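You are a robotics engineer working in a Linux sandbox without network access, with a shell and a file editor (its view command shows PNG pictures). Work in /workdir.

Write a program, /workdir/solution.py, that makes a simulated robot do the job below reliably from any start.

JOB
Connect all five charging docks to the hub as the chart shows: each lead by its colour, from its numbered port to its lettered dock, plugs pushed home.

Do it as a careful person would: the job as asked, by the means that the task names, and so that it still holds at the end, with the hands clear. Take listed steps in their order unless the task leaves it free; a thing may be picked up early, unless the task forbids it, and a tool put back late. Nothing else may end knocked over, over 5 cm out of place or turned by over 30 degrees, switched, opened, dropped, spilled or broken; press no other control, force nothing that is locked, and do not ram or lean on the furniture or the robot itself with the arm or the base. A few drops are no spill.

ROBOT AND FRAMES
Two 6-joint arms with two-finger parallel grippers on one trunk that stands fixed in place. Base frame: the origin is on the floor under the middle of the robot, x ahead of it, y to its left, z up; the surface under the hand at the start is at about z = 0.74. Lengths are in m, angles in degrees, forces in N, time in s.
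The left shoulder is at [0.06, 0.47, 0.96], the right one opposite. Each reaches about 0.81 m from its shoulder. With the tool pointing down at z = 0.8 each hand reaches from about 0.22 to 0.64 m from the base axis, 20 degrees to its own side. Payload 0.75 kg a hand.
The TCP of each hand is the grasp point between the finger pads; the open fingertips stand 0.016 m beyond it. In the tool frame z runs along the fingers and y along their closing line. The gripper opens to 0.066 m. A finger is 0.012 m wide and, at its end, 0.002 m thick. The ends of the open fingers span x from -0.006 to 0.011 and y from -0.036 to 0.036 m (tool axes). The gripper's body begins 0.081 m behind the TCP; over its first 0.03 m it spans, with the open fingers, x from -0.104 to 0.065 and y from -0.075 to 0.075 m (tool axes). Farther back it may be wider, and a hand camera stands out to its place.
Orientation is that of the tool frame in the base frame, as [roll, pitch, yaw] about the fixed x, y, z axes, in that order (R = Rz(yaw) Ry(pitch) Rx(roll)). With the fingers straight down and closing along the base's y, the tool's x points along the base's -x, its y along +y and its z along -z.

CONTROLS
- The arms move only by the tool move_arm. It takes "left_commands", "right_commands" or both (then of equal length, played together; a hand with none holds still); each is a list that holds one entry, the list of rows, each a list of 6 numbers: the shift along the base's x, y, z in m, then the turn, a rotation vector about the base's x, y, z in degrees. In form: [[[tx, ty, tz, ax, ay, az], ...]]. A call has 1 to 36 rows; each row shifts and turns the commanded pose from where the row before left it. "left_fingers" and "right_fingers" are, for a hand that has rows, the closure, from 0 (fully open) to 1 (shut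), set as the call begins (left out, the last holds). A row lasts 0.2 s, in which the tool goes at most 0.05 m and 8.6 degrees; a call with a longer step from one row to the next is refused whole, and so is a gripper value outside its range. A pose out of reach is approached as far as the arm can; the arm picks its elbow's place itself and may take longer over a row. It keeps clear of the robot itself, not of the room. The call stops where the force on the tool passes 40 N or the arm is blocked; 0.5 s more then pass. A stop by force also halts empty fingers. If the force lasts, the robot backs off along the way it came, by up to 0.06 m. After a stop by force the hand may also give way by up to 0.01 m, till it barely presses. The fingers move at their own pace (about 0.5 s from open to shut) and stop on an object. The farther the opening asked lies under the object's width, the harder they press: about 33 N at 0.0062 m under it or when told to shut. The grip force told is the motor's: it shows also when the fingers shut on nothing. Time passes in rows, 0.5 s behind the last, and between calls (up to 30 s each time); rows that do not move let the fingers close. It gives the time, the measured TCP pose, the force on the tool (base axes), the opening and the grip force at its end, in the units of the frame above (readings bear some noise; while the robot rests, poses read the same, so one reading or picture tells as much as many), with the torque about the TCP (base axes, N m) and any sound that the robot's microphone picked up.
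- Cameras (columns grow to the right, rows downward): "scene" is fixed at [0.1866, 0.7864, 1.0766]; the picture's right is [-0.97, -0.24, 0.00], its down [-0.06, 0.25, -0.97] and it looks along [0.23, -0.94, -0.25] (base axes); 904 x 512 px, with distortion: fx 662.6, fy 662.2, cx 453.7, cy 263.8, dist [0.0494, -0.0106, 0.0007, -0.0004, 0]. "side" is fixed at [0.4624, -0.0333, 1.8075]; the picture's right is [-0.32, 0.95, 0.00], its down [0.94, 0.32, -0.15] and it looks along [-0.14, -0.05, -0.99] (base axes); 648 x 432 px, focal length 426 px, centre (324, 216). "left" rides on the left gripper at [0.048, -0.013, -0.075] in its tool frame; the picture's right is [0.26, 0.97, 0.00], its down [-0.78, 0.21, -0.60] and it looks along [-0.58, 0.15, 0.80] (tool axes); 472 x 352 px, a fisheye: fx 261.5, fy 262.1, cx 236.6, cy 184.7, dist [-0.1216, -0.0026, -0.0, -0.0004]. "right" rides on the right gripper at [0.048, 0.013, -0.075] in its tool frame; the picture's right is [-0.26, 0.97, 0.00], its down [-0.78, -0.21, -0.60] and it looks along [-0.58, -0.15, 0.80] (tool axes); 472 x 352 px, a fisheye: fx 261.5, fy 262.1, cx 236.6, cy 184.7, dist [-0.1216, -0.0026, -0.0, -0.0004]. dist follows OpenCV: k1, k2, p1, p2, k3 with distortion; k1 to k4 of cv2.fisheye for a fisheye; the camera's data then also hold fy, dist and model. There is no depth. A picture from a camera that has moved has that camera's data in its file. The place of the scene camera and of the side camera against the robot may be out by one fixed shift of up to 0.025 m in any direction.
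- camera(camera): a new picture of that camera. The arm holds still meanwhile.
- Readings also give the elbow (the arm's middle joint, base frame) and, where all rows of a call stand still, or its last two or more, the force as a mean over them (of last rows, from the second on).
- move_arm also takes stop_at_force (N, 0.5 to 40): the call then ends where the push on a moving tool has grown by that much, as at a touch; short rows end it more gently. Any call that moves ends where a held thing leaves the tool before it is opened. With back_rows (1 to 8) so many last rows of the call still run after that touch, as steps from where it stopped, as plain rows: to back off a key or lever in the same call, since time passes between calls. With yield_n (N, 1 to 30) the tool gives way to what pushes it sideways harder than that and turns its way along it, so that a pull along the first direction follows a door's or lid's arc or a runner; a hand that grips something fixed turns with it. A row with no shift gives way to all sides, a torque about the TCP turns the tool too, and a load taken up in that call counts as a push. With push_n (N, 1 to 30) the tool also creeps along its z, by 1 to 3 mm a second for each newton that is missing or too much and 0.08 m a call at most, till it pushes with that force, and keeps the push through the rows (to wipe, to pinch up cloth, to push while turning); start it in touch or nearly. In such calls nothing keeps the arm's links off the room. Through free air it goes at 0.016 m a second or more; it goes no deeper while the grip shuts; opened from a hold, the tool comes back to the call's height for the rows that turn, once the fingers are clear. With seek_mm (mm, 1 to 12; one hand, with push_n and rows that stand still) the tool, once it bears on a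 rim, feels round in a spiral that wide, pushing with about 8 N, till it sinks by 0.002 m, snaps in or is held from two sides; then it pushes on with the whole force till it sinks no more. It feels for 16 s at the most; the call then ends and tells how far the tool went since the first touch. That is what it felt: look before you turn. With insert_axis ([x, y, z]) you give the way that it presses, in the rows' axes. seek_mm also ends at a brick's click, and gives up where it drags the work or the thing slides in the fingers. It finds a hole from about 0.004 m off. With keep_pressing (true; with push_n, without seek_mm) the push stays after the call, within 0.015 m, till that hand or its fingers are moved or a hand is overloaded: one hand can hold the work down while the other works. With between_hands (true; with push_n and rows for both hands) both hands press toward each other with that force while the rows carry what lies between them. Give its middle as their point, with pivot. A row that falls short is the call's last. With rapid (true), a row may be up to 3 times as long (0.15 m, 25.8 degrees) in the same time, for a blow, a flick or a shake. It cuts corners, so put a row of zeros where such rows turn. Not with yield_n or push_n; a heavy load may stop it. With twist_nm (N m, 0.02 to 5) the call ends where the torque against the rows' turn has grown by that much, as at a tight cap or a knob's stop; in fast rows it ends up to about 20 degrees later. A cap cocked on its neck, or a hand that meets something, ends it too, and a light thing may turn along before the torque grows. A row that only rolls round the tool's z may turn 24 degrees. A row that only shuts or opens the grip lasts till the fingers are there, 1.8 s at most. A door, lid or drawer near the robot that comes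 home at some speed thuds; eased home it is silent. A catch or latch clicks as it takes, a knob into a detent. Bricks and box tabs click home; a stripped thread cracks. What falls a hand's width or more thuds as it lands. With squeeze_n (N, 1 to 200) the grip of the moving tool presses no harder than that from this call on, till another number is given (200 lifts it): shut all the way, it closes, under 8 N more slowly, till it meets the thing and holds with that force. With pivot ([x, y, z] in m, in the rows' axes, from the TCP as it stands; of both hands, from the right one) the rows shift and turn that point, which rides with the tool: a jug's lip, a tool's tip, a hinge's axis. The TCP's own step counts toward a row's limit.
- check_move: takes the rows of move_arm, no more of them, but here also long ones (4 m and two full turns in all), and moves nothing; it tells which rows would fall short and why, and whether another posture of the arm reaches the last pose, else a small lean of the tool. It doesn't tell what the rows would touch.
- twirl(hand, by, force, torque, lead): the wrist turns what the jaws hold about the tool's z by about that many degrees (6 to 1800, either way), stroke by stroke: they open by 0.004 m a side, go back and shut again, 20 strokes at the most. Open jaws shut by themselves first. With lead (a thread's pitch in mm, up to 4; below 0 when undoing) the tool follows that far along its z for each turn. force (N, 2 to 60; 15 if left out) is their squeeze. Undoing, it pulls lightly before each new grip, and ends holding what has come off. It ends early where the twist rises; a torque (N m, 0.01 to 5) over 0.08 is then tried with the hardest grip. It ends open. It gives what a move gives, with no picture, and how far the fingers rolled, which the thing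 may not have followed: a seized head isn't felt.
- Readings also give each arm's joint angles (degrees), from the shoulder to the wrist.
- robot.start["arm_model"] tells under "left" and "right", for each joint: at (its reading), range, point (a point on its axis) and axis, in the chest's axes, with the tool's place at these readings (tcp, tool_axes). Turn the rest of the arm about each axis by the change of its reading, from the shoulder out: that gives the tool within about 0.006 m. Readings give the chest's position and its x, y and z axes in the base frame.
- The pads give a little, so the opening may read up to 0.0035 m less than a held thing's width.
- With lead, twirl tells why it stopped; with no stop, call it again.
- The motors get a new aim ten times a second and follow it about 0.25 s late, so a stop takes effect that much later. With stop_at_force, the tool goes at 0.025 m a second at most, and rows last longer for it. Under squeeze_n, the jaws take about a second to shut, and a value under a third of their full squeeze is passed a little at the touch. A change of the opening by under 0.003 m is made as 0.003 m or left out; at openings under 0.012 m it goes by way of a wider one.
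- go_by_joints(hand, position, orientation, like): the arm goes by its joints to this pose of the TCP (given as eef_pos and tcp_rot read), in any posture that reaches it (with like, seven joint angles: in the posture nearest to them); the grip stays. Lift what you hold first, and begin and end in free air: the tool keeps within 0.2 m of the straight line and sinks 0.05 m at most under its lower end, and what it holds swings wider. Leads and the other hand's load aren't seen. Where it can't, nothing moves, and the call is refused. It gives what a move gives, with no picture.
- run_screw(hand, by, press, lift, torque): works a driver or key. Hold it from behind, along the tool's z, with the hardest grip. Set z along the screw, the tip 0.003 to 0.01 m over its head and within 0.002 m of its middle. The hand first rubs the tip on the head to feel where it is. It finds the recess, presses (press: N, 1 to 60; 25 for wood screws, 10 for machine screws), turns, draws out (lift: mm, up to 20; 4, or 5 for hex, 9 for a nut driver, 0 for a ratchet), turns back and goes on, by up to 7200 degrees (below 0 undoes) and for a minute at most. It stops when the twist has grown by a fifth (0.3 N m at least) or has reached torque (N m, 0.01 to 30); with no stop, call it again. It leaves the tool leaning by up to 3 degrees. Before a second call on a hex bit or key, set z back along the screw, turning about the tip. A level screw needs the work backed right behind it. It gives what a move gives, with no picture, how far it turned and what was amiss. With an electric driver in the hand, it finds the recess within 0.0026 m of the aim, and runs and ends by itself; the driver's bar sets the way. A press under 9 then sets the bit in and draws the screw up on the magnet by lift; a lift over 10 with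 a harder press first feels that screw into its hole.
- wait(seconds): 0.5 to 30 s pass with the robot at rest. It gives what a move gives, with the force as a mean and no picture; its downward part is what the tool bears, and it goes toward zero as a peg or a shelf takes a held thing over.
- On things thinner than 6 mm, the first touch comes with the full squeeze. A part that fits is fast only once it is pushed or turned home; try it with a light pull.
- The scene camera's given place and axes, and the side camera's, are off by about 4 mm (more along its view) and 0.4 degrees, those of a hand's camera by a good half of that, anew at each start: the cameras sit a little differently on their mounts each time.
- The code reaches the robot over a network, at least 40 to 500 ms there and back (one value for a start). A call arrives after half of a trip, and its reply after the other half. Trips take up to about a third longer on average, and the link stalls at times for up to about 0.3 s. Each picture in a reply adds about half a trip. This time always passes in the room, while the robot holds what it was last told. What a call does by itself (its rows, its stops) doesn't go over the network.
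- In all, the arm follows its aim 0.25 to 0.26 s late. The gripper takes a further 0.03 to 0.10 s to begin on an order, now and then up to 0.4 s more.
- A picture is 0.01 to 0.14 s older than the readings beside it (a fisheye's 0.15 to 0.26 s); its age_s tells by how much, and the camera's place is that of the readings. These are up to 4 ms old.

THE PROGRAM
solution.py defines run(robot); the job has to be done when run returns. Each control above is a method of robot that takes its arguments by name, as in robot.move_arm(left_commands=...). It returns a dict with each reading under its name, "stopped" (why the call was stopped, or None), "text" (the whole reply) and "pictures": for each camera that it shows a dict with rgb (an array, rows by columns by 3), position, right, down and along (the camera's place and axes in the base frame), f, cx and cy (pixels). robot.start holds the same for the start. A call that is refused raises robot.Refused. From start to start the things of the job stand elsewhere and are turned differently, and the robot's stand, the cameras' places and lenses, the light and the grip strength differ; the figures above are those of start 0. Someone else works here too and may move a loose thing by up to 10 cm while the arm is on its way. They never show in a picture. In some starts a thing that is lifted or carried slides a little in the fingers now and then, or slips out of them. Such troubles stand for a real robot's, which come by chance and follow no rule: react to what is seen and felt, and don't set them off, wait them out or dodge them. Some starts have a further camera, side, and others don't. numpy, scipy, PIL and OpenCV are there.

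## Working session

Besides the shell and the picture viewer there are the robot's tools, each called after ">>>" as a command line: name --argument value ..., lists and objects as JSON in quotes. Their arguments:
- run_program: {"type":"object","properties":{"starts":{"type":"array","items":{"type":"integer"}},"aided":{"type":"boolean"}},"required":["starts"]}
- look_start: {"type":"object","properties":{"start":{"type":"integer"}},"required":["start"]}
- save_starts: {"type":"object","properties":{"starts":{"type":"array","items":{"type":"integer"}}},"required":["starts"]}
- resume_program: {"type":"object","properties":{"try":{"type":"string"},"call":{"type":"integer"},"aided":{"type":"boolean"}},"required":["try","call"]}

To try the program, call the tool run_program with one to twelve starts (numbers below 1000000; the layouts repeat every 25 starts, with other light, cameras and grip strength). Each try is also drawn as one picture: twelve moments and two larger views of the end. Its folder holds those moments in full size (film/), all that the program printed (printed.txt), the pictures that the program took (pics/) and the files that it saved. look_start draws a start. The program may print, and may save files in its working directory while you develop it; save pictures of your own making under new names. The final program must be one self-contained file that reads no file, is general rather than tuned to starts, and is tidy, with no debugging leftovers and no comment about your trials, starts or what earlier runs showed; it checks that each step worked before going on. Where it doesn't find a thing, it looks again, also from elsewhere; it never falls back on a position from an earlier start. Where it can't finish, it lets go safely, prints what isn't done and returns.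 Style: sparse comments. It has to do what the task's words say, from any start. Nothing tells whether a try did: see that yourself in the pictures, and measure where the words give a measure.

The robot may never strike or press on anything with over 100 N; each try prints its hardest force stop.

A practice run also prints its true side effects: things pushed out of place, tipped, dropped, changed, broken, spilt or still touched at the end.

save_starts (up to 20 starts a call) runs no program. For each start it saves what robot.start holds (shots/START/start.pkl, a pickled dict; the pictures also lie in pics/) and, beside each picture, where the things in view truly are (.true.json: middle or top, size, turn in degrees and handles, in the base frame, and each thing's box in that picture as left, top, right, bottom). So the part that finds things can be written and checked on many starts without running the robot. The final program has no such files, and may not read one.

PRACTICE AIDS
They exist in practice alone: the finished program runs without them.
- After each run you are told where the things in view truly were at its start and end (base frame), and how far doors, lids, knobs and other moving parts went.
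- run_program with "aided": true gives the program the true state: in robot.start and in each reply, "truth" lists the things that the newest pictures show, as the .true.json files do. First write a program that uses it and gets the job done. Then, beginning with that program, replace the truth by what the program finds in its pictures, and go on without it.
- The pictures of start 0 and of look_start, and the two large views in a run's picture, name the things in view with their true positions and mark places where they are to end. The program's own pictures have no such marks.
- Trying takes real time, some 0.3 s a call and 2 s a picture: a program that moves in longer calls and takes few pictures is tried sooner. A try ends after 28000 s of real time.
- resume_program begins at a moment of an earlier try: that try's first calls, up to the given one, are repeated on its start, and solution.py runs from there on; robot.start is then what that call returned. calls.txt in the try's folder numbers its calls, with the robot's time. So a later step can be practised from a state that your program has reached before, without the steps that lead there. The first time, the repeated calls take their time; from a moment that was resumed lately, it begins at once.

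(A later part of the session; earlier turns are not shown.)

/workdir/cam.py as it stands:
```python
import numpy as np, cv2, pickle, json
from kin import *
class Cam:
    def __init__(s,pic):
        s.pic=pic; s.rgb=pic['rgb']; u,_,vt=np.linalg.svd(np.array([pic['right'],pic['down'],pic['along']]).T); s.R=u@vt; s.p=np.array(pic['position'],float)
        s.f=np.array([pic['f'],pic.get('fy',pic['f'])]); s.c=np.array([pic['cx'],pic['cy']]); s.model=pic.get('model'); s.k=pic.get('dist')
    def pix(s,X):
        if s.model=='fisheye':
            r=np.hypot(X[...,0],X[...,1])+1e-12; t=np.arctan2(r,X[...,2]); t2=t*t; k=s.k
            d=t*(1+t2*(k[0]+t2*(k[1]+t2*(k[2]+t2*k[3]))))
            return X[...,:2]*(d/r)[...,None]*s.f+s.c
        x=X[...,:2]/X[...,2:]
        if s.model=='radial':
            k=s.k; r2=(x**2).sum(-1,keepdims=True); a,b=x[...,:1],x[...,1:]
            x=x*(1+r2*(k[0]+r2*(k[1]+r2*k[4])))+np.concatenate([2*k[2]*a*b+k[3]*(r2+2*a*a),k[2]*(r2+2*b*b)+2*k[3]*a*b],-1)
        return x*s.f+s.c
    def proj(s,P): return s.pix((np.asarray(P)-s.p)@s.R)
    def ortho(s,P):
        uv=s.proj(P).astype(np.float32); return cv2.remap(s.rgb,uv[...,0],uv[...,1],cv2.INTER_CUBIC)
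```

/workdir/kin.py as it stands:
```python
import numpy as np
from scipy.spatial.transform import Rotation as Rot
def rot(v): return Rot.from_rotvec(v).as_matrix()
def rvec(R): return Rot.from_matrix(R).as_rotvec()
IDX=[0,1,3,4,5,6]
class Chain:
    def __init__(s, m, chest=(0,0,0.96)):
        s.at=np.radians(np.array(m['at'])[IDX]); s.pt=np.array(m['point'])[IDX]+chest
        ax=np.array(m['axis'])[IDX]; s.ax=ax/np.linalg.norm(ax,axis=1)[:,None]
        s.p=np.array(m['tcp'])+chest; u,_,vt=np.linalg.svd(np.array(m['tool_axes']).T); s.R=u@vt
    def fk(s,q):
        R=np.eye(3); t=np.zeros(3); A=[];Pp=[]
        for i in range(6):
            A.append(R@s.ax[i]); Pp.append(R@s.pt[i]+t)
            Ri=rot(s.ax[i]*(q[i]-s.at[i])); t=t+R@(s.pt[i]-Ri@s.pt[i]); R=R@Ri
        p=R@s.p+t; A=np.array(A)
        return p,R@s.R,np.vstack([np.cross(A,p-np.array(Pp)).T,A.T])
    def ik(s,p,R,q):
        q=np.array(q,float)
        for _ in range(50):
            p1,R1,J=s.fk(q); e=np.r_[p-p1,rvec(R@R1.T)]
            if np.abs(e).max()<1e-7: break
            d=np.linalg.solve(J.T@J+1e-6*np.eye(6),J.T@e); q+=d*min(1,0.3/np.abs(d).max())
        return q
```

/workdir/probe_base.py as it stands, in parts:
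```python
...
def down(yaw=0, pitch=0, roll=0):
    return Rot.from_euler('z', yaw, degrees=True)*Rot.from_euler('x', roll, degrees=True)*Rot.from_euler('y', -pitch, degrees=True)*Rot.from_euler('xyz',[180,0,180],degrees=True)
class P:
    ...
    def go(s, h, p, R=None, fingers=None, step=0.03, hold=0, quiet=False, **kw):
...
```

View /workdir/v/b.png

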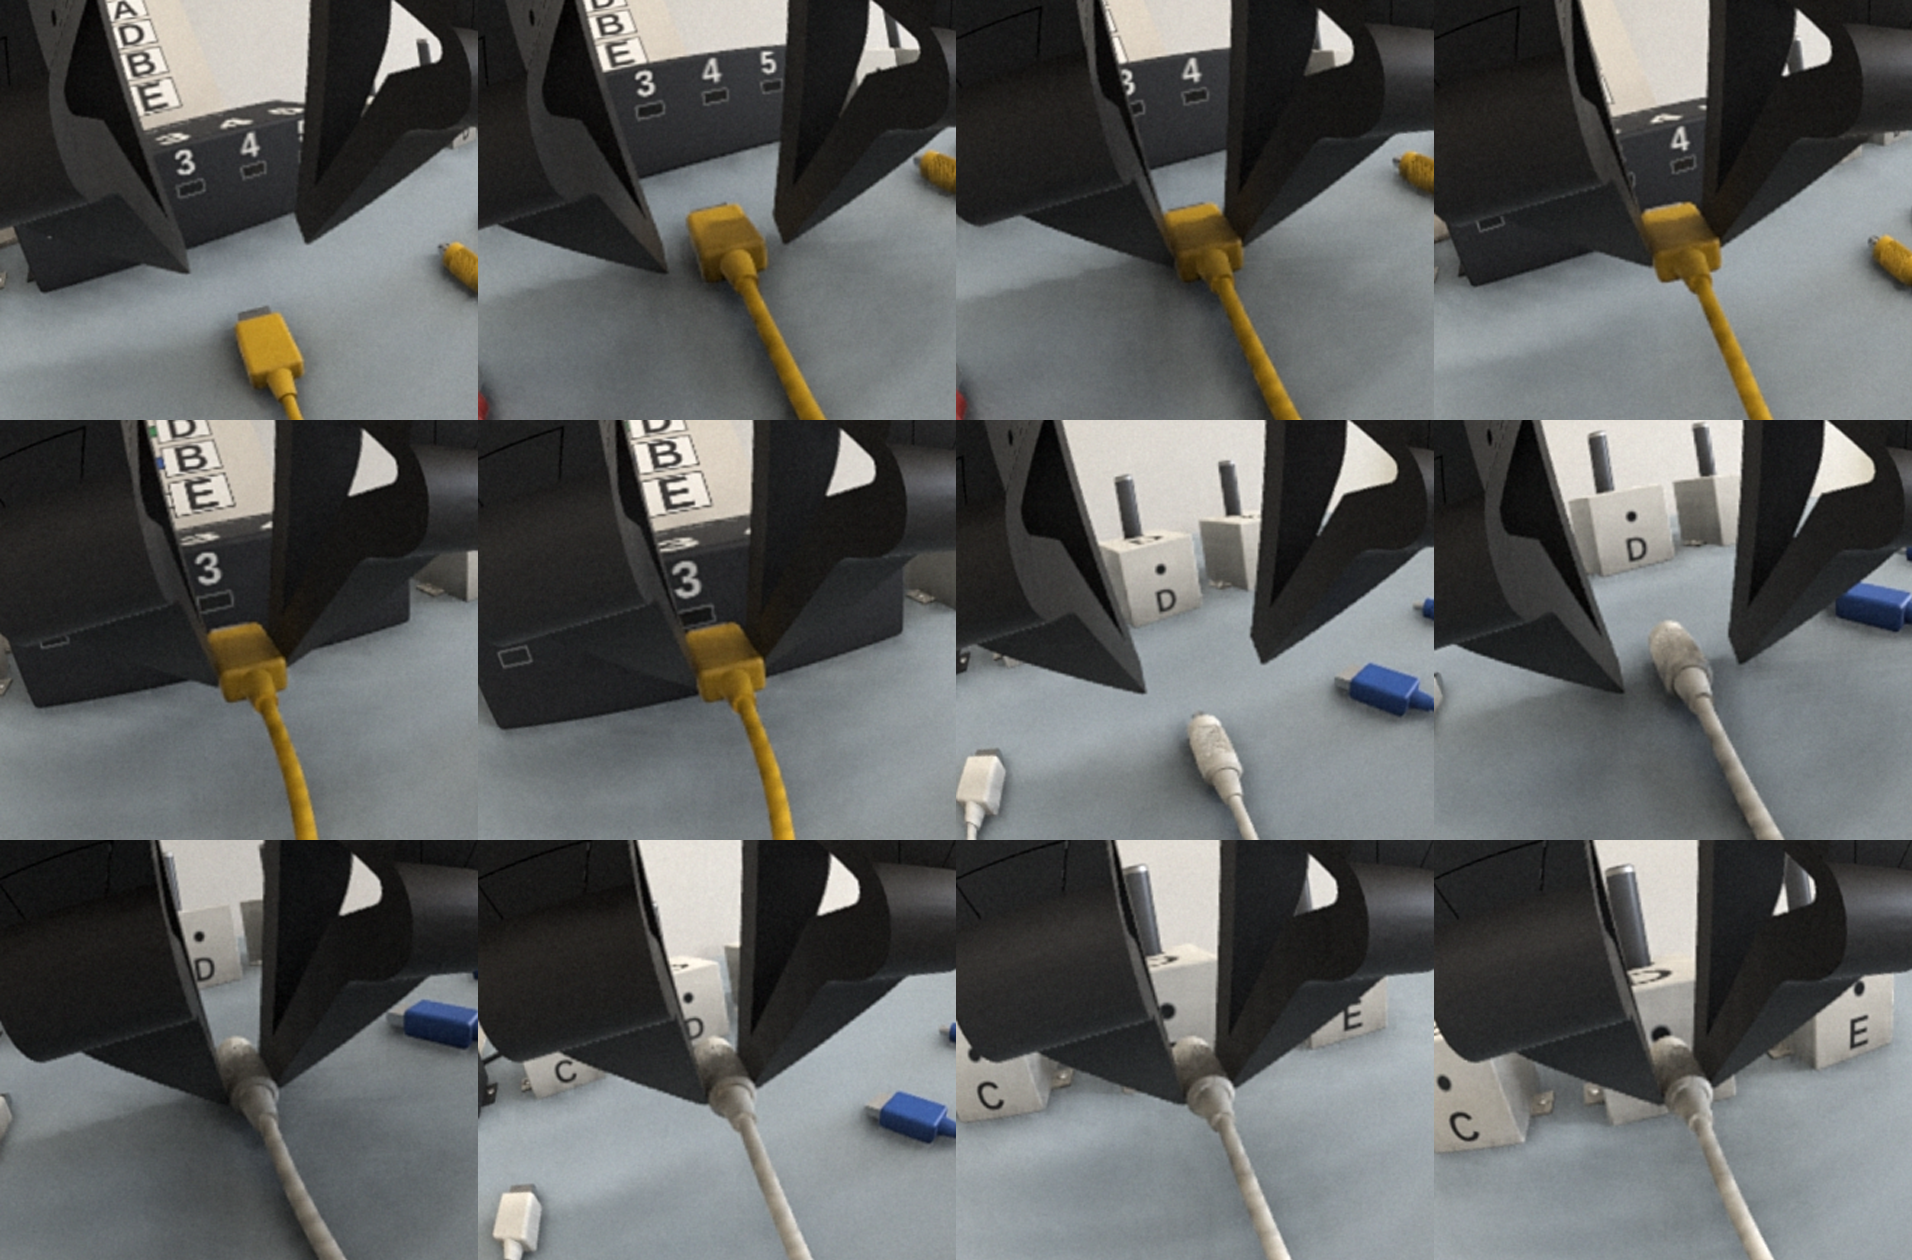

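```bash
cd /workdir; cat kin.py probe_base.py > solution.py; cat >> solution.py <<'EOF'
def run(robot):
    np.set_printoptions(suppress=True,linewidth=200,precision=2,floatmode='fixed',sign=' ')
    p=P(robot); h='right'; c=Chain(robot.start['arm_model'][h]); out=[]
    r=p.go(h,[0.47,-0.08,0.80],down(0,35))
    qc=c.ik(p.cmd[h][0],p.cmd[h][1].as_matrix(),np.radians(np.array(r[h+'_joint angles'])[IDX])); q0=qc.copy()
    def show(r,tag):
        q=c.ik(np.array(r[h+'_eef_pos']),Rot.from_euler('xyz',r[h+'_tcp_rot'],degrees=True).as_matrix(),qc); J=c.fk(q)[2]
        tau=J.T@np.r_[r[h+'_wrist_force'],r[h+'_torque']]
        print(tag,np.degrees(qc-q0),np.degrees(q-q0),tau); out.append((qc.copy(),q,tau))
    def mv(d,tag,**k):
        nonlocal qc
        qc=qc+np.radians(d); a,R,_=c.fk(qc); show(p.go(h,a,Rot.from_matrix(R),quiet=True,**k),tag)
    show(r,'s ')
    for i in range(2): show(robot.wait(seconds=1.0),'w ')
    for i in range(2): mv(np.zeros(6),'z ',hold=3)
    for j,st in ((0,0.2),(1,0.35),(2,0.3),(4,0.25)):
        for s in [1]*4+[0]+[-1]*7+[0]+[1]*3:
            mv(np.eye(6)[j]*s*st,'j%d'%j,hold=2)
    for j,st in ((0,1.5),(1,2.5),(2,2.5)):
        for s,k in ((1,{}),(-1,{}),(1,dict(step=0.002)),(-1,dict(step=0.002))):
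            mv(np.eye(6)[j]*s*st*(-1 if j==1 else 1),'B%d'%j,hold=2,**k)
    pickle.dump(out,open('log.pkl','wb'))
EOF
```

```text
(no output)
```

>>> run_program --starts '[0]'

```text
start 0: the program ran to its end; ended at 117 s after 81 calls; force stops 0; side effects: none; picture: runs/006_start0/film.png
truly, at the start (base frame, m): red lead middle [0.288, 0.118, 0.742]; red flat plug middle [0.413, 0.122, 0.745], turned -109.0 degrees; red round plug middle [0.383, 0.037, 0.746], turned -109.0 degrees; blue lead middle [0.261, -0.404, 0.742]; blue flat plug middle [0.369, -0.341, 0.745], turned -81.0 degrees; blue round plug middle [0.384, -0.43, 0.746], turned -81.0 degrees; yellow lead middle [0.306, -0.061, 0.742]; yellow flat plug middle [0.43, -0.044, 0.745], turned -103.0 degrees; yellow round plug middle [0.409, -0.132, 0.746], turned -104.0 degrees; green lead middle [0.273, 0.232, 0.742]; green flat plug middle [0.386, 0.288, 0.745], turned -85.0 degrees; green round plug middle [0.394, 0.198, 0.746], turned -85.0 degrees; white lead middle [0.285, -0.197, 0.742]; white flat plug middle [0.41, -0.184, 0.745], turned -105.0 degrees; white round plug middle [0.387, -0.271, 0.746], turned -105.0 degrees; docked battery middle [0.572, -0.225, 0.805], turned -90.0 degrees
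truly, at the end (base frame, m): red lead middle [0.288, 0.118, 0.742]; red flat plug middle [0.413, 0.122, 0.745], turned -109.0 degrees; red round plug middle [0.383, 0.037, 0.746], turned -109.0 degrees; blue lead middle [0.261, -0.404, 0.742]; blue flat plug middle [0.369, -0.341, 0.745], turned -81.0 degrees; blue round plug middle [0.384, -0.43, 0.746], turned -81.0 degrees; yellow lead middle [0.306, -0.061, 0.742]; yellow flat plug middle [0.43, -0.044, 0.745], turned -103.0 degrees; yellow round plug middle [0.409, -0.132, 0.746], turned -104.0 degrees; green lead middle [0.273, 0.232, 0.742]; green flat plug middle [0.386, 0.288, 0.745], turned -85.0 degrees; green round plug middle [0.394, 0.198, 0.746], turned -85.0 degrees; white lead middle [0.285, -0.197, 0.742]; white flat plug middle [0.41, -0.184, 0.745], turned -105.0 degrees; white round plug middle [0.387, -0.271, 0.746], turned -105.0 degrees; docked battery middle [0.572, -0.225, 0.805], turned -90.0 degrees
.55] [-0.21  0.49  0.85  0.12  0.40 -0.00]
j4 [ 0.00  0.00  0.00  0.00  0.25  0.00] [-0.04  0.03  1.43 -1.31 -0.53  1.22] [ 0.19 -0.04 -0.30 -0.05 -0.18 -0.03]
j4 [ 0.00  0.00  0.00  0.00  0.00  0.00] [-0.02  0.09  1.27 -0.75 -0.55  0.60] [-0.53  0.32  0.42  0.02  0.27  0.03]
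j4 [ 0.00  0.00  0.00  0.00 -0.25  0.00] [-0.03  0.10  1.28 -0.87 -0.93  0.62] [-0.30  0.09 -0.01 -0.01  0.03  0.02]
j4 [ 0.00  0.00  0.00  0.00 -0.50  0.00] [-0.02  0.10  1.26 -0.85 -0.90  0.60] [-0.50  0.26  0.60  0.03  0.32 -0.00]
j4 [ 0.00  0.00  0.00  0.00 -0.75  0.00] [ 0.00  0.07  1.31 -1.30 -1.30  0.73] [ 0.62 -0.16 -0.73 -0.05 -0.47 -0.01]
j4 [ 0.00  0.00  0.00  0.00 -0.75  0.00] [-0.02  0.06  1.30 -1.11 -1.29  0.55] [ 0.08 -0.35 -0.37 -0.04 -0.08  0.01]
j4 [ 0.00  0.00  0.00  0.00 -0.50  0.00] [-0.02  0.07  1.30 -1.12 -1.30  0.57] [ 0.40 -0.48 -0.93 -0.13 -0.43  0.01]
j4 [ 0.00  0.00  0.00  0.00 -0.25  0.00] [-0.02  0.09  1.34 -1.04 -1.22  0.70] [ 0.25 -0.10 -0.31 -0.12 -0.20 -0.09]
j4 [ 0.00  0.00  0.00  0.00  0.00  0.00] [-0.04  0.07  1.34 -0.80 -0.49  0.65] [-0.77  0.15  0.43 -0.06  0.33 -0.02]
B0 [ 1.50  0.00  0.00  0.00  0.00  0.00] [ 1.36  0.03  1.42 -1.13 -0.68  1.00] [-0.27 -0.22  0.15 -0.02  0.17 -0.02]
B0 [ 0.00  0.00  0.00  0.00  0.00  0.00] [ 0.35  0.04  1.38 -1.38 -0.99  1.01] [ 0.22 -0.34 -0.61 -0.11 -0.26 -0.03]
B0 [ 1.50  0.00  0.00  0.00  0.00  0.00] [ 1.16  0.03  1.45 -1.14 -0.80  1.02] [ 0.17 -0.39 -0.24 -0.03 -0.11 -0.00]
B0 [ 0.00  0.00  0.00  0.00  0.00  0.00] [ 0.42  0.07  1.39 -1.15 -0.57  0.91] [ 0.17 -0.04  0.31  0.03  0.11 -0.03]
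B1 [ 0.00 -2.50  0.00  0.00  0.00  0.00] [ 0.31 -1.29  1.34 -0.72 -0.73  0.50] [ 0.46  1.37  0.53  0.21 -0.23  0.01]
B1 [ 0.00  0.00  0.00  0.00  0.00  0.00] [ 0.31 -0.44  1.31 -1.06 -0.60  0.97] [-0.04 -0.56 -0.01  0.00  0.19  0.01]
B1 [ 0.00 -2.50  0.00  0.00  0.00  0.00] [ 0.25 -1.55  1.34 -0.63 -0.74  0.34] [ 0.49  1.44  0.09  0.11 -0.47 -0.04]
B1 [ 0.00  0.00  0.00  0.00  0.00  0.00] [ 0.22 -0.64  1.63 -1.28 -0.97  1.37] [ 0.04 -0.51  0.29 -0.00  0.35 -0.03]
B2 [ 0.00  0.00  2.50  0.00  0.00  0.00] [ 0.25 -0.60  3.71 -1.16 -0.76  1.18] [ 0.55 -1.30 -1.06 -0.09 -0.30  0.05]
B2 [ 0.00  0.00  0.00  0.00  0.00  0.00] [ 0.23 -0.46  1.95 -0.98 -0.92  0.89] [-0.22  0.16  1.27  0.24  0.74  0.03]
B2 [ 0.00  0.00  2.50  0.00  0.00  0.00] [ 0.18 -0.41  3.37 -0.88 -0.54  0.74] [ 0.29 -0.54 -0.42 -0.05 -0.15  0.01]
B2 [ 0.00  0.00  0.00  0.00  0.00  0.00] [ 0.14 -0.28  1.64 -0.39 -0.86  0.13] [-0.04  0.73  1.33  0.28  0.54  0.04]
```

```bash
cd /workdir; cat runs/006_start0/printed.txt | cut -c1-130 | sed 's/ 0\.00/    ./g; s/-0\.00/    ./g'
```

```text
1 r [ 0.47 -0.08  0.80] err [-3.60 -7.80 -3.80] [-0.60  0.30     .] F [-1.5, -3.4, 1.5] w 0.066 0.0 
s  [    .     .     .     .     .     .] [-0.18 -0.65  2.08 -0.80 -0.61  0.79] [-0.79 -0.13  0.90     .  0.75 -0.07]
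w  [    .     .     .     .     .     .] [-0.16 -0.50  1.90 -1.25 -0.62  0.97] [-0.98  0.21  1.29  0.13  0.87  0.02]
w  [    .     .     .     .     .     .] [-0.12 -0.47  1.88 -1.42 -0.61  1.15] [-0.40 -0.23  0.71  0.04  0.58 -0.05]
z  [    .     .     .     .     .     .] [-0.10 -0.47  1.89 -1.41 -0.71  1.16] [-0.19 -0.61  0.74  0.09  0.66 -0.02]
z  [    .     .     .     .     .     .] [-0.09 -0.45  1.84 -1.39 -0.68  1.14] [-0.12 -0.25  0.77  0.12  0.58 -0.02]
j0 [ 0.20     .     .     .     .     .] [-0.09 -0.40  1.70 -0.97 -0.72  1.02] [-0.71  0.16  1.54  0.18  1.00  0.01]
j0 [ 0.40     .     .     .     .     .] [-0.01 -0.39  1.69 -0.98 -0.74  1.01] [-0.36 -0.56  0.35     .  0.44     .]
j0 [ 0.60     .     .     .     .     .] [ 0.27 -0.40  1.69 -0.99 -0.56  0.84] [-0.88  0.04  0.94  0.06  0.73  0.03]
j0 [ 0.80     .     .     .     .     .] [ 0.51 -0.43  1.79 -1.03 -0.74  0.84] [-0.65  0.09  0.92  0.10  0.61  0.03]
j0 [ 0.80     .     .     .     .     .] [ 0.52 -0.41  1.74 -1.01 -0.71  0.82] [-0.89 -0.51  0.39 -0.11  0.53 -0.03]
j0 [ 0.60     .     .     .     .     .] [ 0.53 -0.40  1.71 -1.00 -0.70  0.82] [-0.02 -0.41  0.32  0.08  0.33  0.03]
j0 [ 0.40     .     .     .     .     .] [ 0.55 -0.34  1.59 -0.94 -0.70  0.68] [-0.70     .  0.62  0.05  0.53  0.07]
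j0 [ 0.20     .     .     .     .     .] [ 0.53 -0.33  1.57 -0.76 -0.74  0.60] [ 0.11  0.21  0.59  0.07  0.26 -0.06]
j0 [    .     .     .     .     .     .] [ 0.22 -0.33  1.59 -0.76 -0.96  0.60] [-0.62 -0.36  0.67 -0.02  0.67 -0.02]
j0 [-0.20     .     .     .     .     .] [ 0.04 -0.30  1.53 -0.76 -0.67  0.69] [ 0.36 -0.08  0.76  0.20  0.36  0.02]
j0 [-0.40     .     .     .     .     .] [-0.14 -0.33  1.62 -0.80 -0.81  0.60] [ 0.40  0.18  0.73  0.26  0.31  0.06]
j0 [-0.60     .     .     .     .     .] [-0.25 -0.29  1.57 -1.43 -0.74  1.07] [-0.63 -0.08  0.60 -0.03  0.47 -0.04]
j0 [-0.60     .     .     .     .     .] [-0.26 -0.28  1.55 -1.42 -0.74  1.05] [-0.37 -0.44  0.47  0.02  0.44 -0.02]
j0 [-0.40     .     .     .     .     .] [-0.29 -0.24  1.45 -1.19 -0.85  0.90] [-0.03 -0.13  0.35 -0.01  0.30 -0.05]
j0 [-0.20     .     .     .     .     .] [-0.27 -0.25  1.49 -1.22 -0.80  1.03] [-0.46  0.23  0.97  0.07  0.55 -0.02]
j0 [    .     .     .     .     .     .] [-0.30 -0.26  1.49 -1.07 -0.70  0.89] [-0.08 -0.11  0.54  0.09  0.33  0.03]
j1 [    .  0.35     .     .     .     .] [-0.26 -0.24  1.49 -1.53 -0.92  1.29] [ 0.19 -1.04 -0.59 -0.10 -0.05     .]
j1 [    .  0.70     .     .     .     .] [-0.26  0.26  1.56 -1.48 -0.72  1.19] [-0.85  0.09  1.04  0.03  0.71 -0.03]
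j1 [    .  1.05     .     .     .     .] [-0.25  0.48  1.54 -1.19 -0.83  1.06] [-0.59 -0.78 -0.23 -0.14  0.25  0.01]
j1 [    .  1.40     .     .     .     .] [-0.19  0.77  1.54 -1.60 -1.07  1.30] [ 0.19 -0.86 -0.84 -0.18 -0.22 -0.04]
j1 [    .  1.40     .     .     .     .] [-0.22  0.79  1.53 -1.45 -1.08  1.17] [-0.35 -0.30 -0.22 -0.11  0.05 -0.01]
j1 [    .  1.05     .     .     .     .] [-0.21  0.81  1.53 -1.18 -0.83  1.06] [-1.16  0.24  0.81     .  0.59  0.04]
j1 [    .  0.70     .     .     .     .] [-0.15  0.86  1.31 -1.04 -0.75  0.51] [ 0.15 -0.66 -0.72 -0.08 -0.23  0.02]
j1 [    .  0.35     .     .     .     .] [-0.19  0.80  1.43 -0.81 -0.59  0.48] [-0.68  0.63  0.59  0.02  0.26  0.02]
j1 [    .     .     .     .     .     .] [-0.18  0.80  1.41 -0.94 -0.51  0.84] [-0.69  1.49  1.27  0.15  0.37 -0.02]
j1 [    . -0.35     .     .     .     .] [-0.18  0.76  1.23 -0.58 -0.50  0.37] [ 0.29  1.25  0.73  0.24 -0.07  0.02]
j1 [    . -0.70     .     .     .     .] [-0.17  0.47  1.23 -0.90 -0.72  0.66] [ 0.66  0.18 -0.77 -0.02 -0.60     .]
j1 [    . -1.05     .     .     .     .] [-0.13  0.13  1.25 -0.77 -0.45  0.78] [ 0.04  0.69  0.18  0.12 -0.16  0.06]
j1 [    . -1.05     .     .     .     .] [-0.12  0.13  1.13 -0.67 -0.30  0.75] [-0.38  1.20  0.46  0.05 -0.07     .]
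j1 [    . -0.70     .     .     .     .] [-0.15  0.08  1.17 -0.93 -0.68  0.84] [ 0.03  0.47 -0.71 -0.12 -0.51 -0.01]
j1 [    . -0.35     .     .     .     .] [-0.11  0.10  1.21 -1.12 -0.87  0.95] [ 0.51 -0.39 -0.90 -0.07 -0.48  0.03]
j1 [    .     .     .     .     .     .] [-0.12  0.08  1.31 -0.94 -0.40  1.00] [-0.74  0.65  0.93  0.09  0.44  0.03]
j2 [    .     .  0.30     .     .     .] [-0.13  0.05  1.52 -1.23 -0.75  1.15] [ 0.47 -0.77 -1.25 -0.18 -0.54 -0.02]
j2 [    .     .  0.60     .     .     .] [-0.08  0.08  2.05 -1.61 -0.90  1.32] [ 0.64 -0.11 -0.95 -0.09 -0.60 -0.02]
j2 [    .     .  0.90     .     .     .] [-0.09  0.01  2.38 -1.86 -0.77  1.63] [-0.59  0.24  0.32 -0.07  0.19 -0.02]
j2 [    .     .  1.20     .     .     .] [-0.08  0.08  2.55 -0.97 -0.98  1.04] [-0.07  0.30 -0.42 -0.08 -0.30  0.03]
j2 [    .     .  1.20     .     .     .] [-0.08  0.07  2.59 -1.00 -1.01  1.08] [ 0.29 -0.42 -1.05 -0.16 -0.49  0.01]
j2 [    .     .  0.90     .     .     .] [-0.09  0.06  2.60 -0.70 -0.91  0.66] [ 0.10  0.62  0.63  0.17  0.14  0.01]
j2 [    .     .  0.60     .     .     .] [-0.07  0.09  2.50 -1.27 -0.82  1.19] [-0.20  0.28  0.62  0.06  0.29 -0.06]
j2 [    .     .  0.30     .     .     .] [-0.04  0.06  2.02 -0.98 -0.44  1.09] [-0.57  0.58  1.12  0.13  0.53  0.01]
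j2 [    .     .     .     .     .     .] [-0.08     .  1.93 -1.25 -0.87  1.20] [-0.12  0.62  1.08  0.20  0.43  0.01]
j2 [    .     . -0.30     .     .     .] [-0.06  0.09  1.14 -0.75 -0.72  0.59] [-0.56  0.14  0.21  0.05  0.20  0.08]
j2 [    .     . -0.60     .     .     .] [-0.09  0.06  1.07 -0.81 -0.72  0.66] [-0.22  0.16  0.88  0.11  0.48 -0.01]
j2 [    .     . -0.90     .     .     .] [-0.07  0.09  0.56 -1.18 -0.40  0.89] [-0.22 -0.13  0.58  0.08  0.44     .]
j2 [    .     . -0.90     .     .     .] [-0.06  0.04  0.68 -1.38 -0.56  1.09] [-0.62  0.35  0.76  0.05  0.47 -0.03]
j2 [    .     . -0.60     .     .     .] [-0.03  0.14  0.49 -1.12 -0.77  0.88] [ 0.31  0.08 -0.46 -0.02 -0.32  0.02]
j2 [    .     . -0.30     .     .     .] [-0.06  0.05  0.90 -1.24 -0.91  0.93] [ 0.10 -0.80 -1.16 -0.24 -0.48 -0.03]
j2 [    .     .     .     .     .     .] [-0.05  0.09  0.96 -1.21 -0.77  0.96] [ 1.01 -0.61 -1.20 -0.08 -0.77     .]
j4 [    .     .     .     .  0.25     .] [-0.04  0.05  1.45 -1.63 -0.83  1.42] [    . -0.49 -0.84 -0.20 -0.35 -0.03]
j4 [    .     .     .     .  0.50     .] [-0.07  0.07  1.36 -1.45 -0.50  1.22] [ 0.34 -0.39 -0.86 -0.13 -0.46 -0.01]
j4 [    .     .     .     .  0.75     .] [-0.04  0.07  1.45 -1.55 -0.24  1.37] [-0.64 -0.24 -0.36 -0.14 -0.03  0.05]
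j4 [    .     .     .     .  1.00     .] [-0.04  0.06  1.36 -1.22  0.29  1.15] [-0.22  0.63  0.81  0.17  0.26  0.04]
j4 [    .     .     .     .  1.00     .] [-0.06  0.02  1.45 -1.25  0.15  1.17] [-0.19  0.45  0.67  0.13  0.25  0.03]
j4 [    .     .     .     .  0.75     .] [-0.04  0.04  1.41 -1.24  0.28  1.18] [-0.31 -0.27  0.43  0.04  0.36  0.02]
j4 [    .     .     .     .  0.50     .] [-0.03  0.10  1.35 -0.65  0.41  0.55] [-0.21  0.49  0.85  0.12  0.40     .]
j4 [    .     .     .     .  0.25     .] [-0.04  0.03  1.43 -1.31 -0.53  1.22] [ 0.19 -0.04 -0.30 -0.05 -0.18 -0.03]
j4 [    .     .     .     .     .     .] [-0.02  0.09  1.27 -0.75 -0.55  0.60] [-0.53  0.32  0.42  0.02  0.27  0.03]
j4 [    .     .     .     . -0.25     .] [-0.03  0.10  1.28 -0.87 -0.93  0.62] [-0.30  0.09 -0.01 -0.01  0.03  0.02]
j4 [    .     .     .     . -0.50     .] [-0.02  0.10  1.26 -0.85 -0.90  0.60] [-0.50  0.26  0.60  0.03  0.32     .]
j4 [    .     .     .     . -0.75     .] [    .  0.07  1.31 -1.30 -1.30  0.73] [ 0.62 -0.16 -0.73 -0.05 -0.47 -0.01]
j4 [    .     .     .     . -0.75     .] [-0.02  0.06  1.30 -1.11 -1.29  0.55] [ 0.08 -0.35 -0.37 -0.04 -0.08  0.01]
j4 [    .     .     .     . -0.50     .] [-0.02  0.07  1.30 -1.12 -1.30  0.57] [ 0.40 -0.48 -0.93 -0.13 -0.43  0.01]
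j4 [    .     .     .     . -0.25     .] [-0.02  0.09  1.34 -1.04 -1.22  0.70] [ 0.25 -0.10 -0.31 -0.12 -0.20 -0.09]
j4 [    .     .     .     .     .     .] [-0.04  0.07  1.34 -0.80 -0.49  0.65] [-0.77  0.15  0.43 -0.06  0.33 -0.02]
B0 [ 1.50     .     .     .     .     .] [ 1.36  0.03  1.42 -1.13 -0.68  1.00] [-0.27 -0.22  0.15 -0.02  0.17 -0.02]
B0 [    .     .     .     .     .     .] [ 0.35  0.04  1.38 -1.38 -0.99  1.01] [ 0.22 -0.34 -0.61 -0.11 -0.26 -0.03]
B0 [ 1.50     .     .     .     .     .] [ 1.16  0.03  1.45 -1.14 -0.80  1.02] [ 0.17 -0.39 -0.24 -0.03 -0.11     .]
B0 [    .     .     .     .     .     .] [ 0.42  0.07  1.39 -1.15 -0.57  0.91] [ 0.17 -0.04  0.31  0.03  0.11 -0.03]
B1 [    . -2.50     .     .     .     .] [ 0.31 -1.29  1.34 -0.72 -0.73  0.50] [ 0.46  1.37  0.53  0.21 -0.23  0.01]
B1 [    .     .     .     .     .     .] [ 0.31 -0.44  1.31 -1.06 -0.60  0.97] [-0.04 -0.56 -0.01     .  0.19  0.01]
B1 [    . -2.50     .     .     .     .] [ 0.25 -1.55  1.34 -0.63 -0.74  0.34] [ 0.49  1.44  0.09  0.11 -0.47 -0.04]
B1 [    .     .     .     .     .     .] [ 0.22 -0.64  1.63 -1.28 -0.97  1.37] [ 0.04 -0.51  0.29     .  0.35 -0.03]
B2 [    .     .  2.50     .     .     .] [ 0.25 -0.60  3.71 -1.16 -0.76  1.18] [ 0.55 -1.30 -1.06 -0.09 -0.30  0.05]
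B2 [    .     .     .     .     .     .] [ 0.23 -0.46  1.95 -0.98 -0.92  0.89] [-0.22  0.16  1.27  0.24  0.74  0.03]
B2 [    .     .  2.50     .     .     .] [ 0.18 -0.41  3.37 -0.88 -0.54  0.74] [ 0.29 -0.54 -0.42 -0.05 -0.15  0.01]
B2 [    .     .     .     .     .     .] [ 0.14 -0.28  1.64 -0.39 -0.86  0.13] [-0.04  0.73  1.33  0.28  0.54  0.04]
```

```bash
cd /workdir; cat kin.py probe_base.py > solution.py; cat >> solution.py <<'EOF'
def run(robot):
    np.set_printoptions(suppress=True,linewidth=200)
    print(list(robot.start.keys()))
    h='right'
    def rep(tag,r):
        t=robot.camera(camera=h)['truth']
        print(tag,r['time'],r[h+'_eef_pos'],r[h+'_tcp_rot'],r[h+'_wrist_force'],r[h+'_torque'],r[h+'_width'],r['stopped'],[l for l in r['text'].split('\n') if not l.startswith(('left','right','chest','time'))],[(x['centre'],x['yaw'],x['tilt']) for x in t if x['name']=='yellow flat plug'])
    Z=[0]*6
    rep('seek',robot.move_arm(right_commands=[[Z]*3],push_n=15,seek_mm=4,insert_axis=[1,0,0]))
    rep('z',robot.move_arm(right_commands=[[Z]*3]))
    rep('push',robot.move_arm(right_commands=[[Z]*5],push_n=25,insert_axis=[1,0,0]))
    rep('z',robot.move_arm(right_commands=[[Z]*3]))
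    rep('open',robot.move_arm(right_commands=[[Z]*3],right_fingers=0.6))
    rep('up',robot.move_arm(right_commands=[[[-0.003,0,0.01,0,0,0]]*4]))
    robot.camera(camera='scene')
EOF
```

```text
(no output)
```

>>> resume_program --try "005_start0" --call 49 --aided true

```text
start 0: the program ran to its end; ended at 79 s after 13 calls; force stops 0; side effects: none; picture: runs/007_start0/film.png
truly, at the start (base frame, m): red lead middle [0.288, 0.118, 0.742]; red flat plug middle [0.413, 0.122, 0.745], turned -109.0 degrees; red round plug middle [0.383, 0.037, 0.746], turned -109.0 degrees; blue lead middle [0.261, -0.404, 0.742]; blue flat plug middle [0.369, -0.341, 0.745], turned -81.0 degrees; blue round plug middle [0.384, -0.43, 0.746], turned -81.0 degrees; yellow lead middle [0.306, -0.061, 0.742]; yellow flat plug middle [0.43, -0.044, 0.745], turned -103.0 degrees; yellow round plug middle [0.409, -0.132, 0.746], turned -104.0 degrees; green lead middle [0.273, 0.232, 0.742]; green flat plug middle [0.386, 0.288, 0.745], turned -85.0 degrees; green round plug middle [0.394, 0.198, 0.746], turned -85.0 degrees; white lead middle [0.285, -0.197, 0.742]; white flat plug middle [0.41, -0.184, 0.745], turned -105.0 degrees; white round plug middle [0.387, -0.271, 0.746], turned -105.0 degrees; docked battery middle [0.572, -0.225, 0.805], turned -90.0 degrees
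truly, at the end (base frame, m): red lead middle [0.288, 0.118, 0.742]; red flat plug middle [0.413, 0.122, 0.745], turned -109.0 degrees; red round plug middle [0.383, 0.037, 0.746], turned -109.0 degrees; blue lead middle [0.261, -0.404, 0.742]; blue flat plug middle [0.369, -0.341, 0.745], turned -81.0 degrees; blue round plug middle [0.384, -0.43, 0.746], turned -81.0 degrees; yellow lead middle [0.35, -0.043, 0.742]; yellow flat plug middle [0.501, -0.039, 0.745], turned -103.0 degrees; yellow round plug middle [0.409, -0.133, 0.746], turned -102.0 degrees; green lead middle [0.273, 0.232, 0.742]; green flat plug middle [0.386, 0.288, 0.745], turned -85.0 degrees; green round plug middle [0.394, 0.198, 0.746], turned -85.0 degrees; white lead middle [0.285, -0.197, 0.742]; white flat plug middle [0.41, -0.184, 0.745], turned -105.0 degrees; white round plug middle [0.387, -0.271, 0.746], turned -105.0 degrees; docked battery middle [0.572, -0.225, 0.805], turned -90.0 degrees
['stopped', 'text', 'time', 'left_eef_pos', 'left_tcp_rot', 'left_wrist_force', 'left_torque', 'left_width', 'left_finger_force', 'left_joint angles', 'left_elbow', 'right_eef_pos', 'right_tcp_rot', 'right_wrist_force', 'right_torque', 'right_width', 'right_finger_force', 'right_joint angles', 'right_elbow', "right joints allow a turn about the tool's z of", 'chest position', 'chest axes', 'truth', 'pictures', 'arm_model']
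seek 70.3 [0.4975, -0.0528, 0.7981] [178.9, 34.2, 179.7] [-11.7, -3.5, 7.9] [-0.33, 0.0, -0.31] 0.0159 None ['the right tool went since the first touch: [0.0003, -0.0002, -0.0009]'] [([0.502, -0.052, 0.783], -90.0, 90)]
z 71.8 [0.4974, -0.0508, 0.7975] [178.1, 34.2, 179.6] [-8.9, -0.3, 2.4] [-0.12, 0.11, -0.1] 0.0159 None [] [([0.501, -0.049, 0.783], -90.0, 90)]
push 73.7 [0.4979, -0.0406, 0.7922] [179.5, 33.0, -178.8] [-27.7, -13.9, 4.5] [0.02, 0.11, -0.16] 0.0159 None [] [([0.502, -0.04, 0.778], -89.0, 89)]
z 75.2 [0.4979, -0.0401, 0.792] [179.5, 33.0, -178.7] [-24.8, -10.8, 4.5] [-0.04, 0.19, -0.16] 0.0159 None [] [([0.502, -0.039, 0.777], -89.0, 89)]
open 76.9 [0.5156, -0.0473, 0.798] [178.5, 34.3, -179.9] [-12.2, -3.0, 2.8] [0.01, 0.09, -0.11] 0.0269 None [] [([0.501, -0.039, 0.745], -103.0, 90)]
up 78.5 [0.5268, -0.0656, 0.8327] [178.8, 35.0, 178.3] [4.1, 5.6, -2.4] [0.08, -0.01, -0.04] 0.0269 None [] [([0.501, -0.039, 0.745], -103.0, 90)]
```

```bash
cd /workdir; python3 -c "
import cv2,numpy as np,glob,pickle
L=pickle.load(open('runs/005_start0/log.pkl','rb'))['log']
out=[]
for i in (0,2,4,5):
    im=L[i]['pic']['rgb'][...,::-1]; im=((im/255.)**0.6*255).astype(np.uint8); im=cv2.resize(im,None,fx=2,fy=2,interpolation=cv2.INTER_CUBIC)
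    for x in range(0,472,50): cv2.line(im,(2*x,0),(2*x,704),(0,200,255),1); cv2.putText(im,str(x),(2*x+2,12),0,0.45,(0,0,255),1)
    for y in range(0,352,50): cv2.line(im,(0,2*y),(944,2*y),(0,200,255),1); cv2.putText(im,str(y),(2,2*y+14),0,0.45,(0,0,255),1)
    out.append(im)
cv2.imwrite(f'v/b.png',np.vstack([np.hstack(out[:2]),np.hstack(out[2:])]))
"
```

```text
(no output)
```

View /workdir/v/b.png

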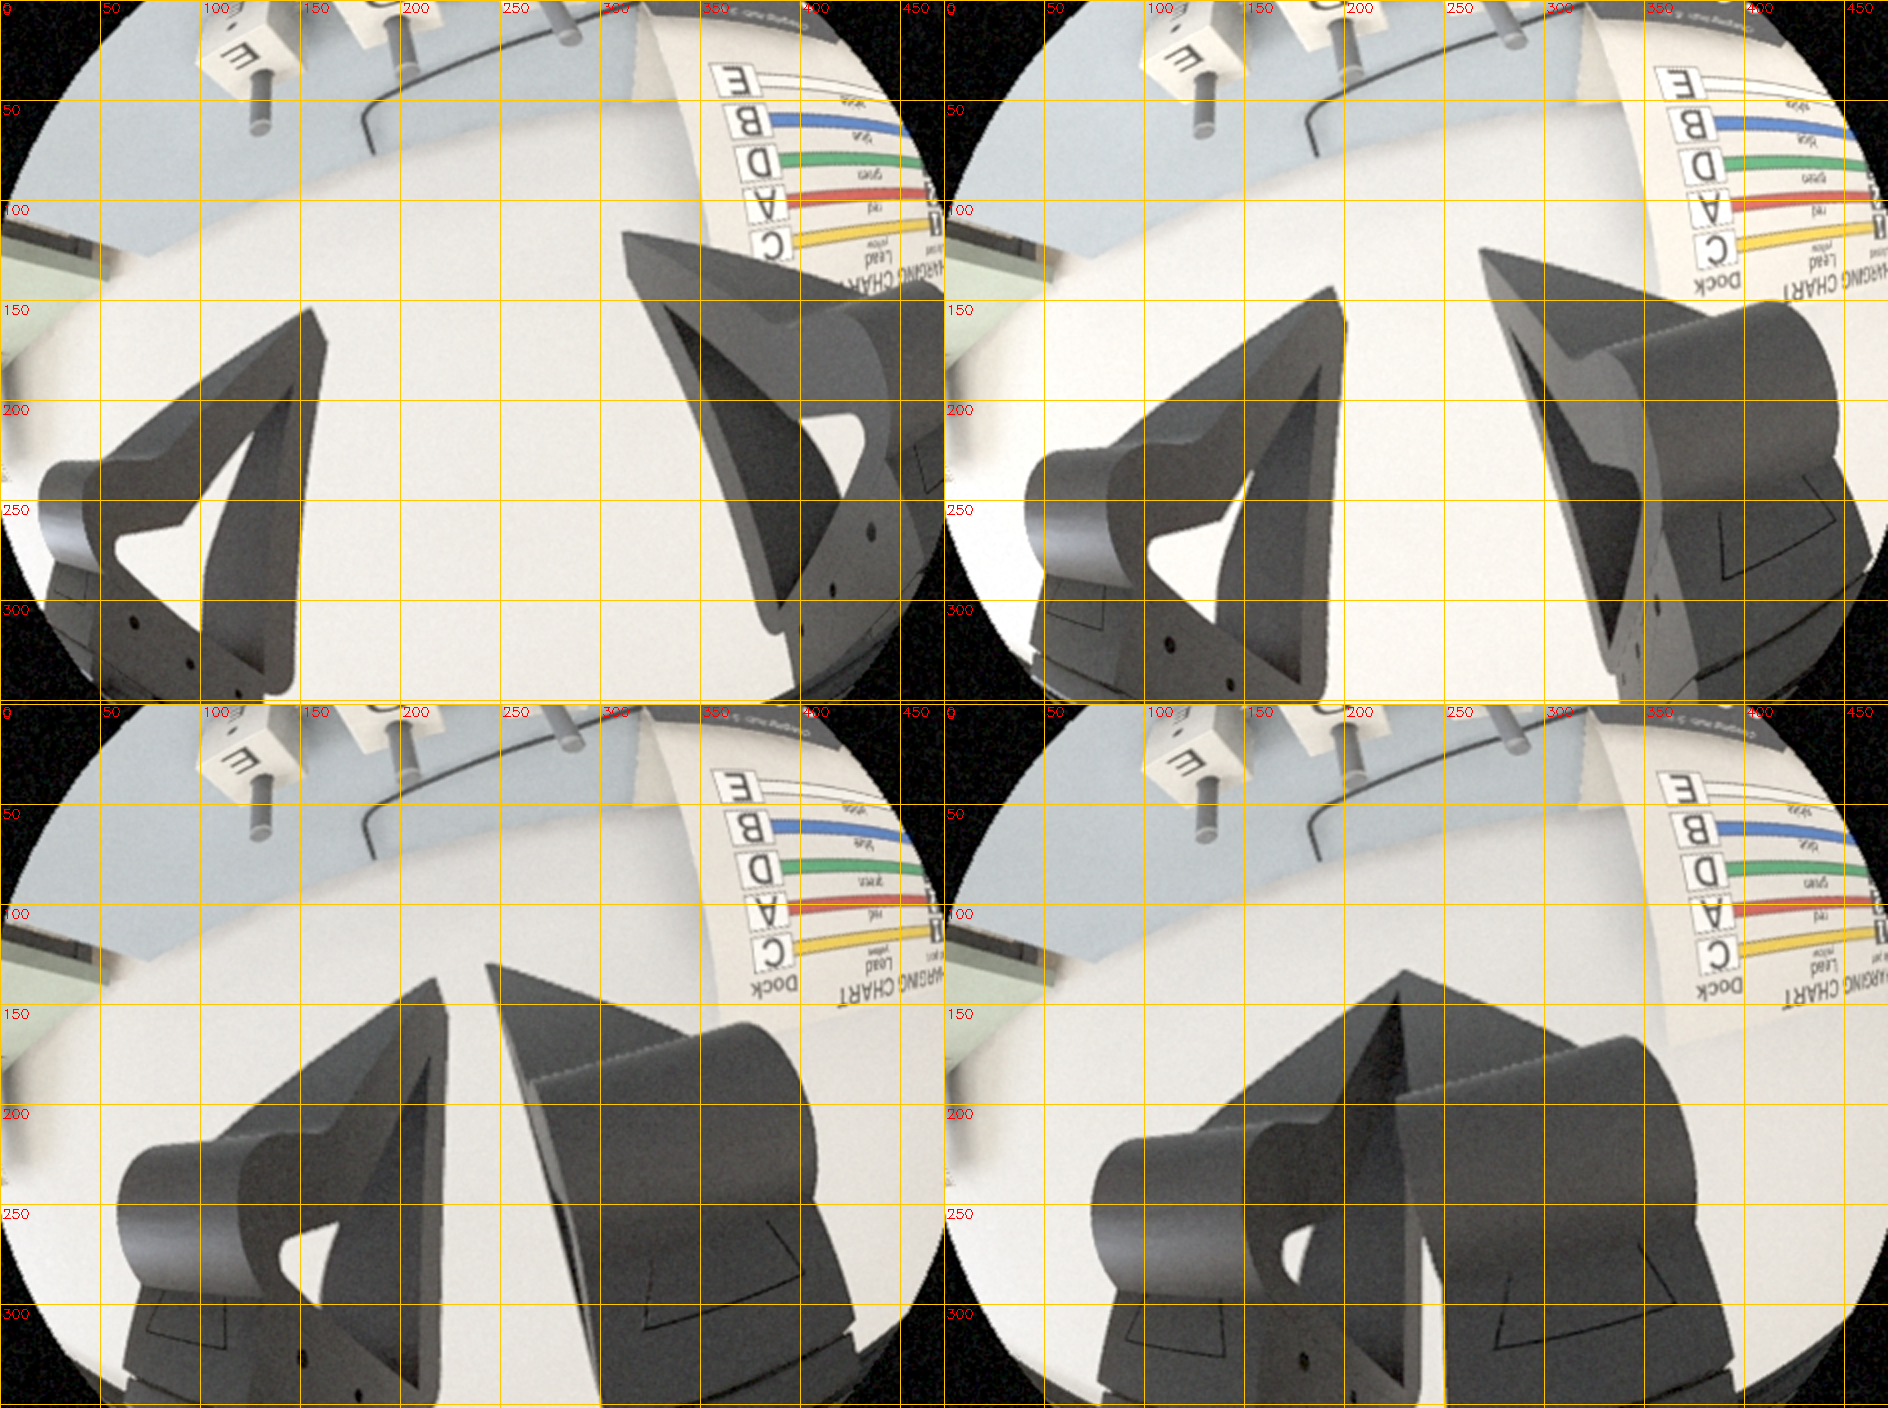

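```bash
cd /workdir; cat > f1.py <<'EOF'
from cam import *
from scipy.optimize import least_squares
np.set_printoptions(precision=1,suppress=True,linewidth=200)
L=pickle.load(open('runs/005_start0/log.pkl','rb'))['log']
def toolcam(l):
    h=l['cam']; r=l['read']; c=Cam(l['pic']); R=Rot.from_euler('xyz',r[h+'_tcp_rot'],degrees=True).as_matrix()
    c.p=R.T@(c.p-r[h+'_eef_pos']); c.R=R.T@c.R; return c
c=toolcam(L[0])
def tri(obs):
    f=lambda x: np.concatenate([c.proj(np.array([x[0],s*(w/2+x[1]),x[2]]))-uv for s,w,uv in obs])
    r=least_squares(f,[0,0,0.]); return r.x*1000,r.fun
print('tipnear',tri([(-1,.066,(155.5,154)),(1,.066,(311,115.5)),(-1,.0299,(194.5,143)),(1,.0299,(267.5,124)),(-1,.0099,(217.5,136.5)),(1,.0099,(243,129.5))]))
print('tipfar',tri([(-1,.066,(163.5,171)),(1,.066,(313.5,137)),(-1,.0299,(201.5,161)),(-1,.0099,(224,156))]))
print('neck',tri([(-1,.066,(79,228)),(1,.066,(389,163)),(-1,.0299,(123,219)),(1,.0299,(313,179)),(-1,.0099,(163,213)),(1,.0099,(266,190))]))
print('neck2',tri([(-1,.066,(51,287)),(-1,.0299,(96,294)),(-1,.0099,(139,297)),(1,.0299,(358,256)),(1,.066,(440,225))]))
print('neck2out',tri([(-1,.066,(28,279)),(-1,.0299,(51,286)),(-1,.0099,(72,291)),(1,.0299,(444,228)),(1,.0099,(406,247))]))
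print('farend',tri([(-1,.066,(147,340)),(-1,.0299,(191,345)),(1,.066,(381,311)),(1,.0299,(331,332))]))
print('baseout',tri([(-1,.066,(21,306)),(-1,.0299,(42,320)),(-1,.0099,(61,331)),(1,.0299,(463,277)),(1,.0099,(427,308))]))
print('bumpout',tri([(-1,.066,(29,231)),(-1,.0299,(52,226)),(-1,.0099,(75,221)),(1,.0299,(415,151)),(1,.0099,(372,159))]))
EOF
python3 f1.py
```

```text
tipnear (array([ 6.9, -0.3, 15.8]), array([-0.3, -0.8,  2.3,  0.3,  0.4, -1. ,  0.8,  0.5,  1.7, -0.8, -0.3,  0.6]))
tipfar (array([-2.3, -0.3, 15.8]), array([-0.1, -0.1,  2.5, -0.6,  0.8,  0.1,  1.7, -0.5]))
neck (array([ 17.5,   5.3, -36.7]), array([-0.9, -1.2,  4.3, -0.5,  3.7, -0.9,  2.9,  1. ,  1.3, -1.9, -1.7,  1. ]))
neck2 (array([ 16.5,   7.6, -55.9]), array([ 2.3, -2.8,  1.5, -3.3, -2.6, -4. ,  0.5,  5.4,  1.8,  2.1]))
neck2out (array([ 16.6,  26.1, -56.5]), array([-0.5,  0.2,  0.6, -0.3,  0.3, -1.2,  0.8,  0.4, -0. ,  0.4]))
farend (array([-27.8,   6.8, -51.6]), array([-0.4,  1.8,  1. ,  0.6,  1.5,  0.4, -0.9, -2.5]))
baseout (array([ 17.1,  25.8, -68.4]), array([-0.7, -0. ,  0.2,  0.6,  0.6, -0.1,  1.3,  0.4, -0.7, -0.7]))
bumpout (array([ 24.3,  24.2, -43.4]), array([-1.2, -0.2,  1.2, -0.1, -0.1,  0.6, -0.2, -0.8,  0.2,  0.5]))
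```

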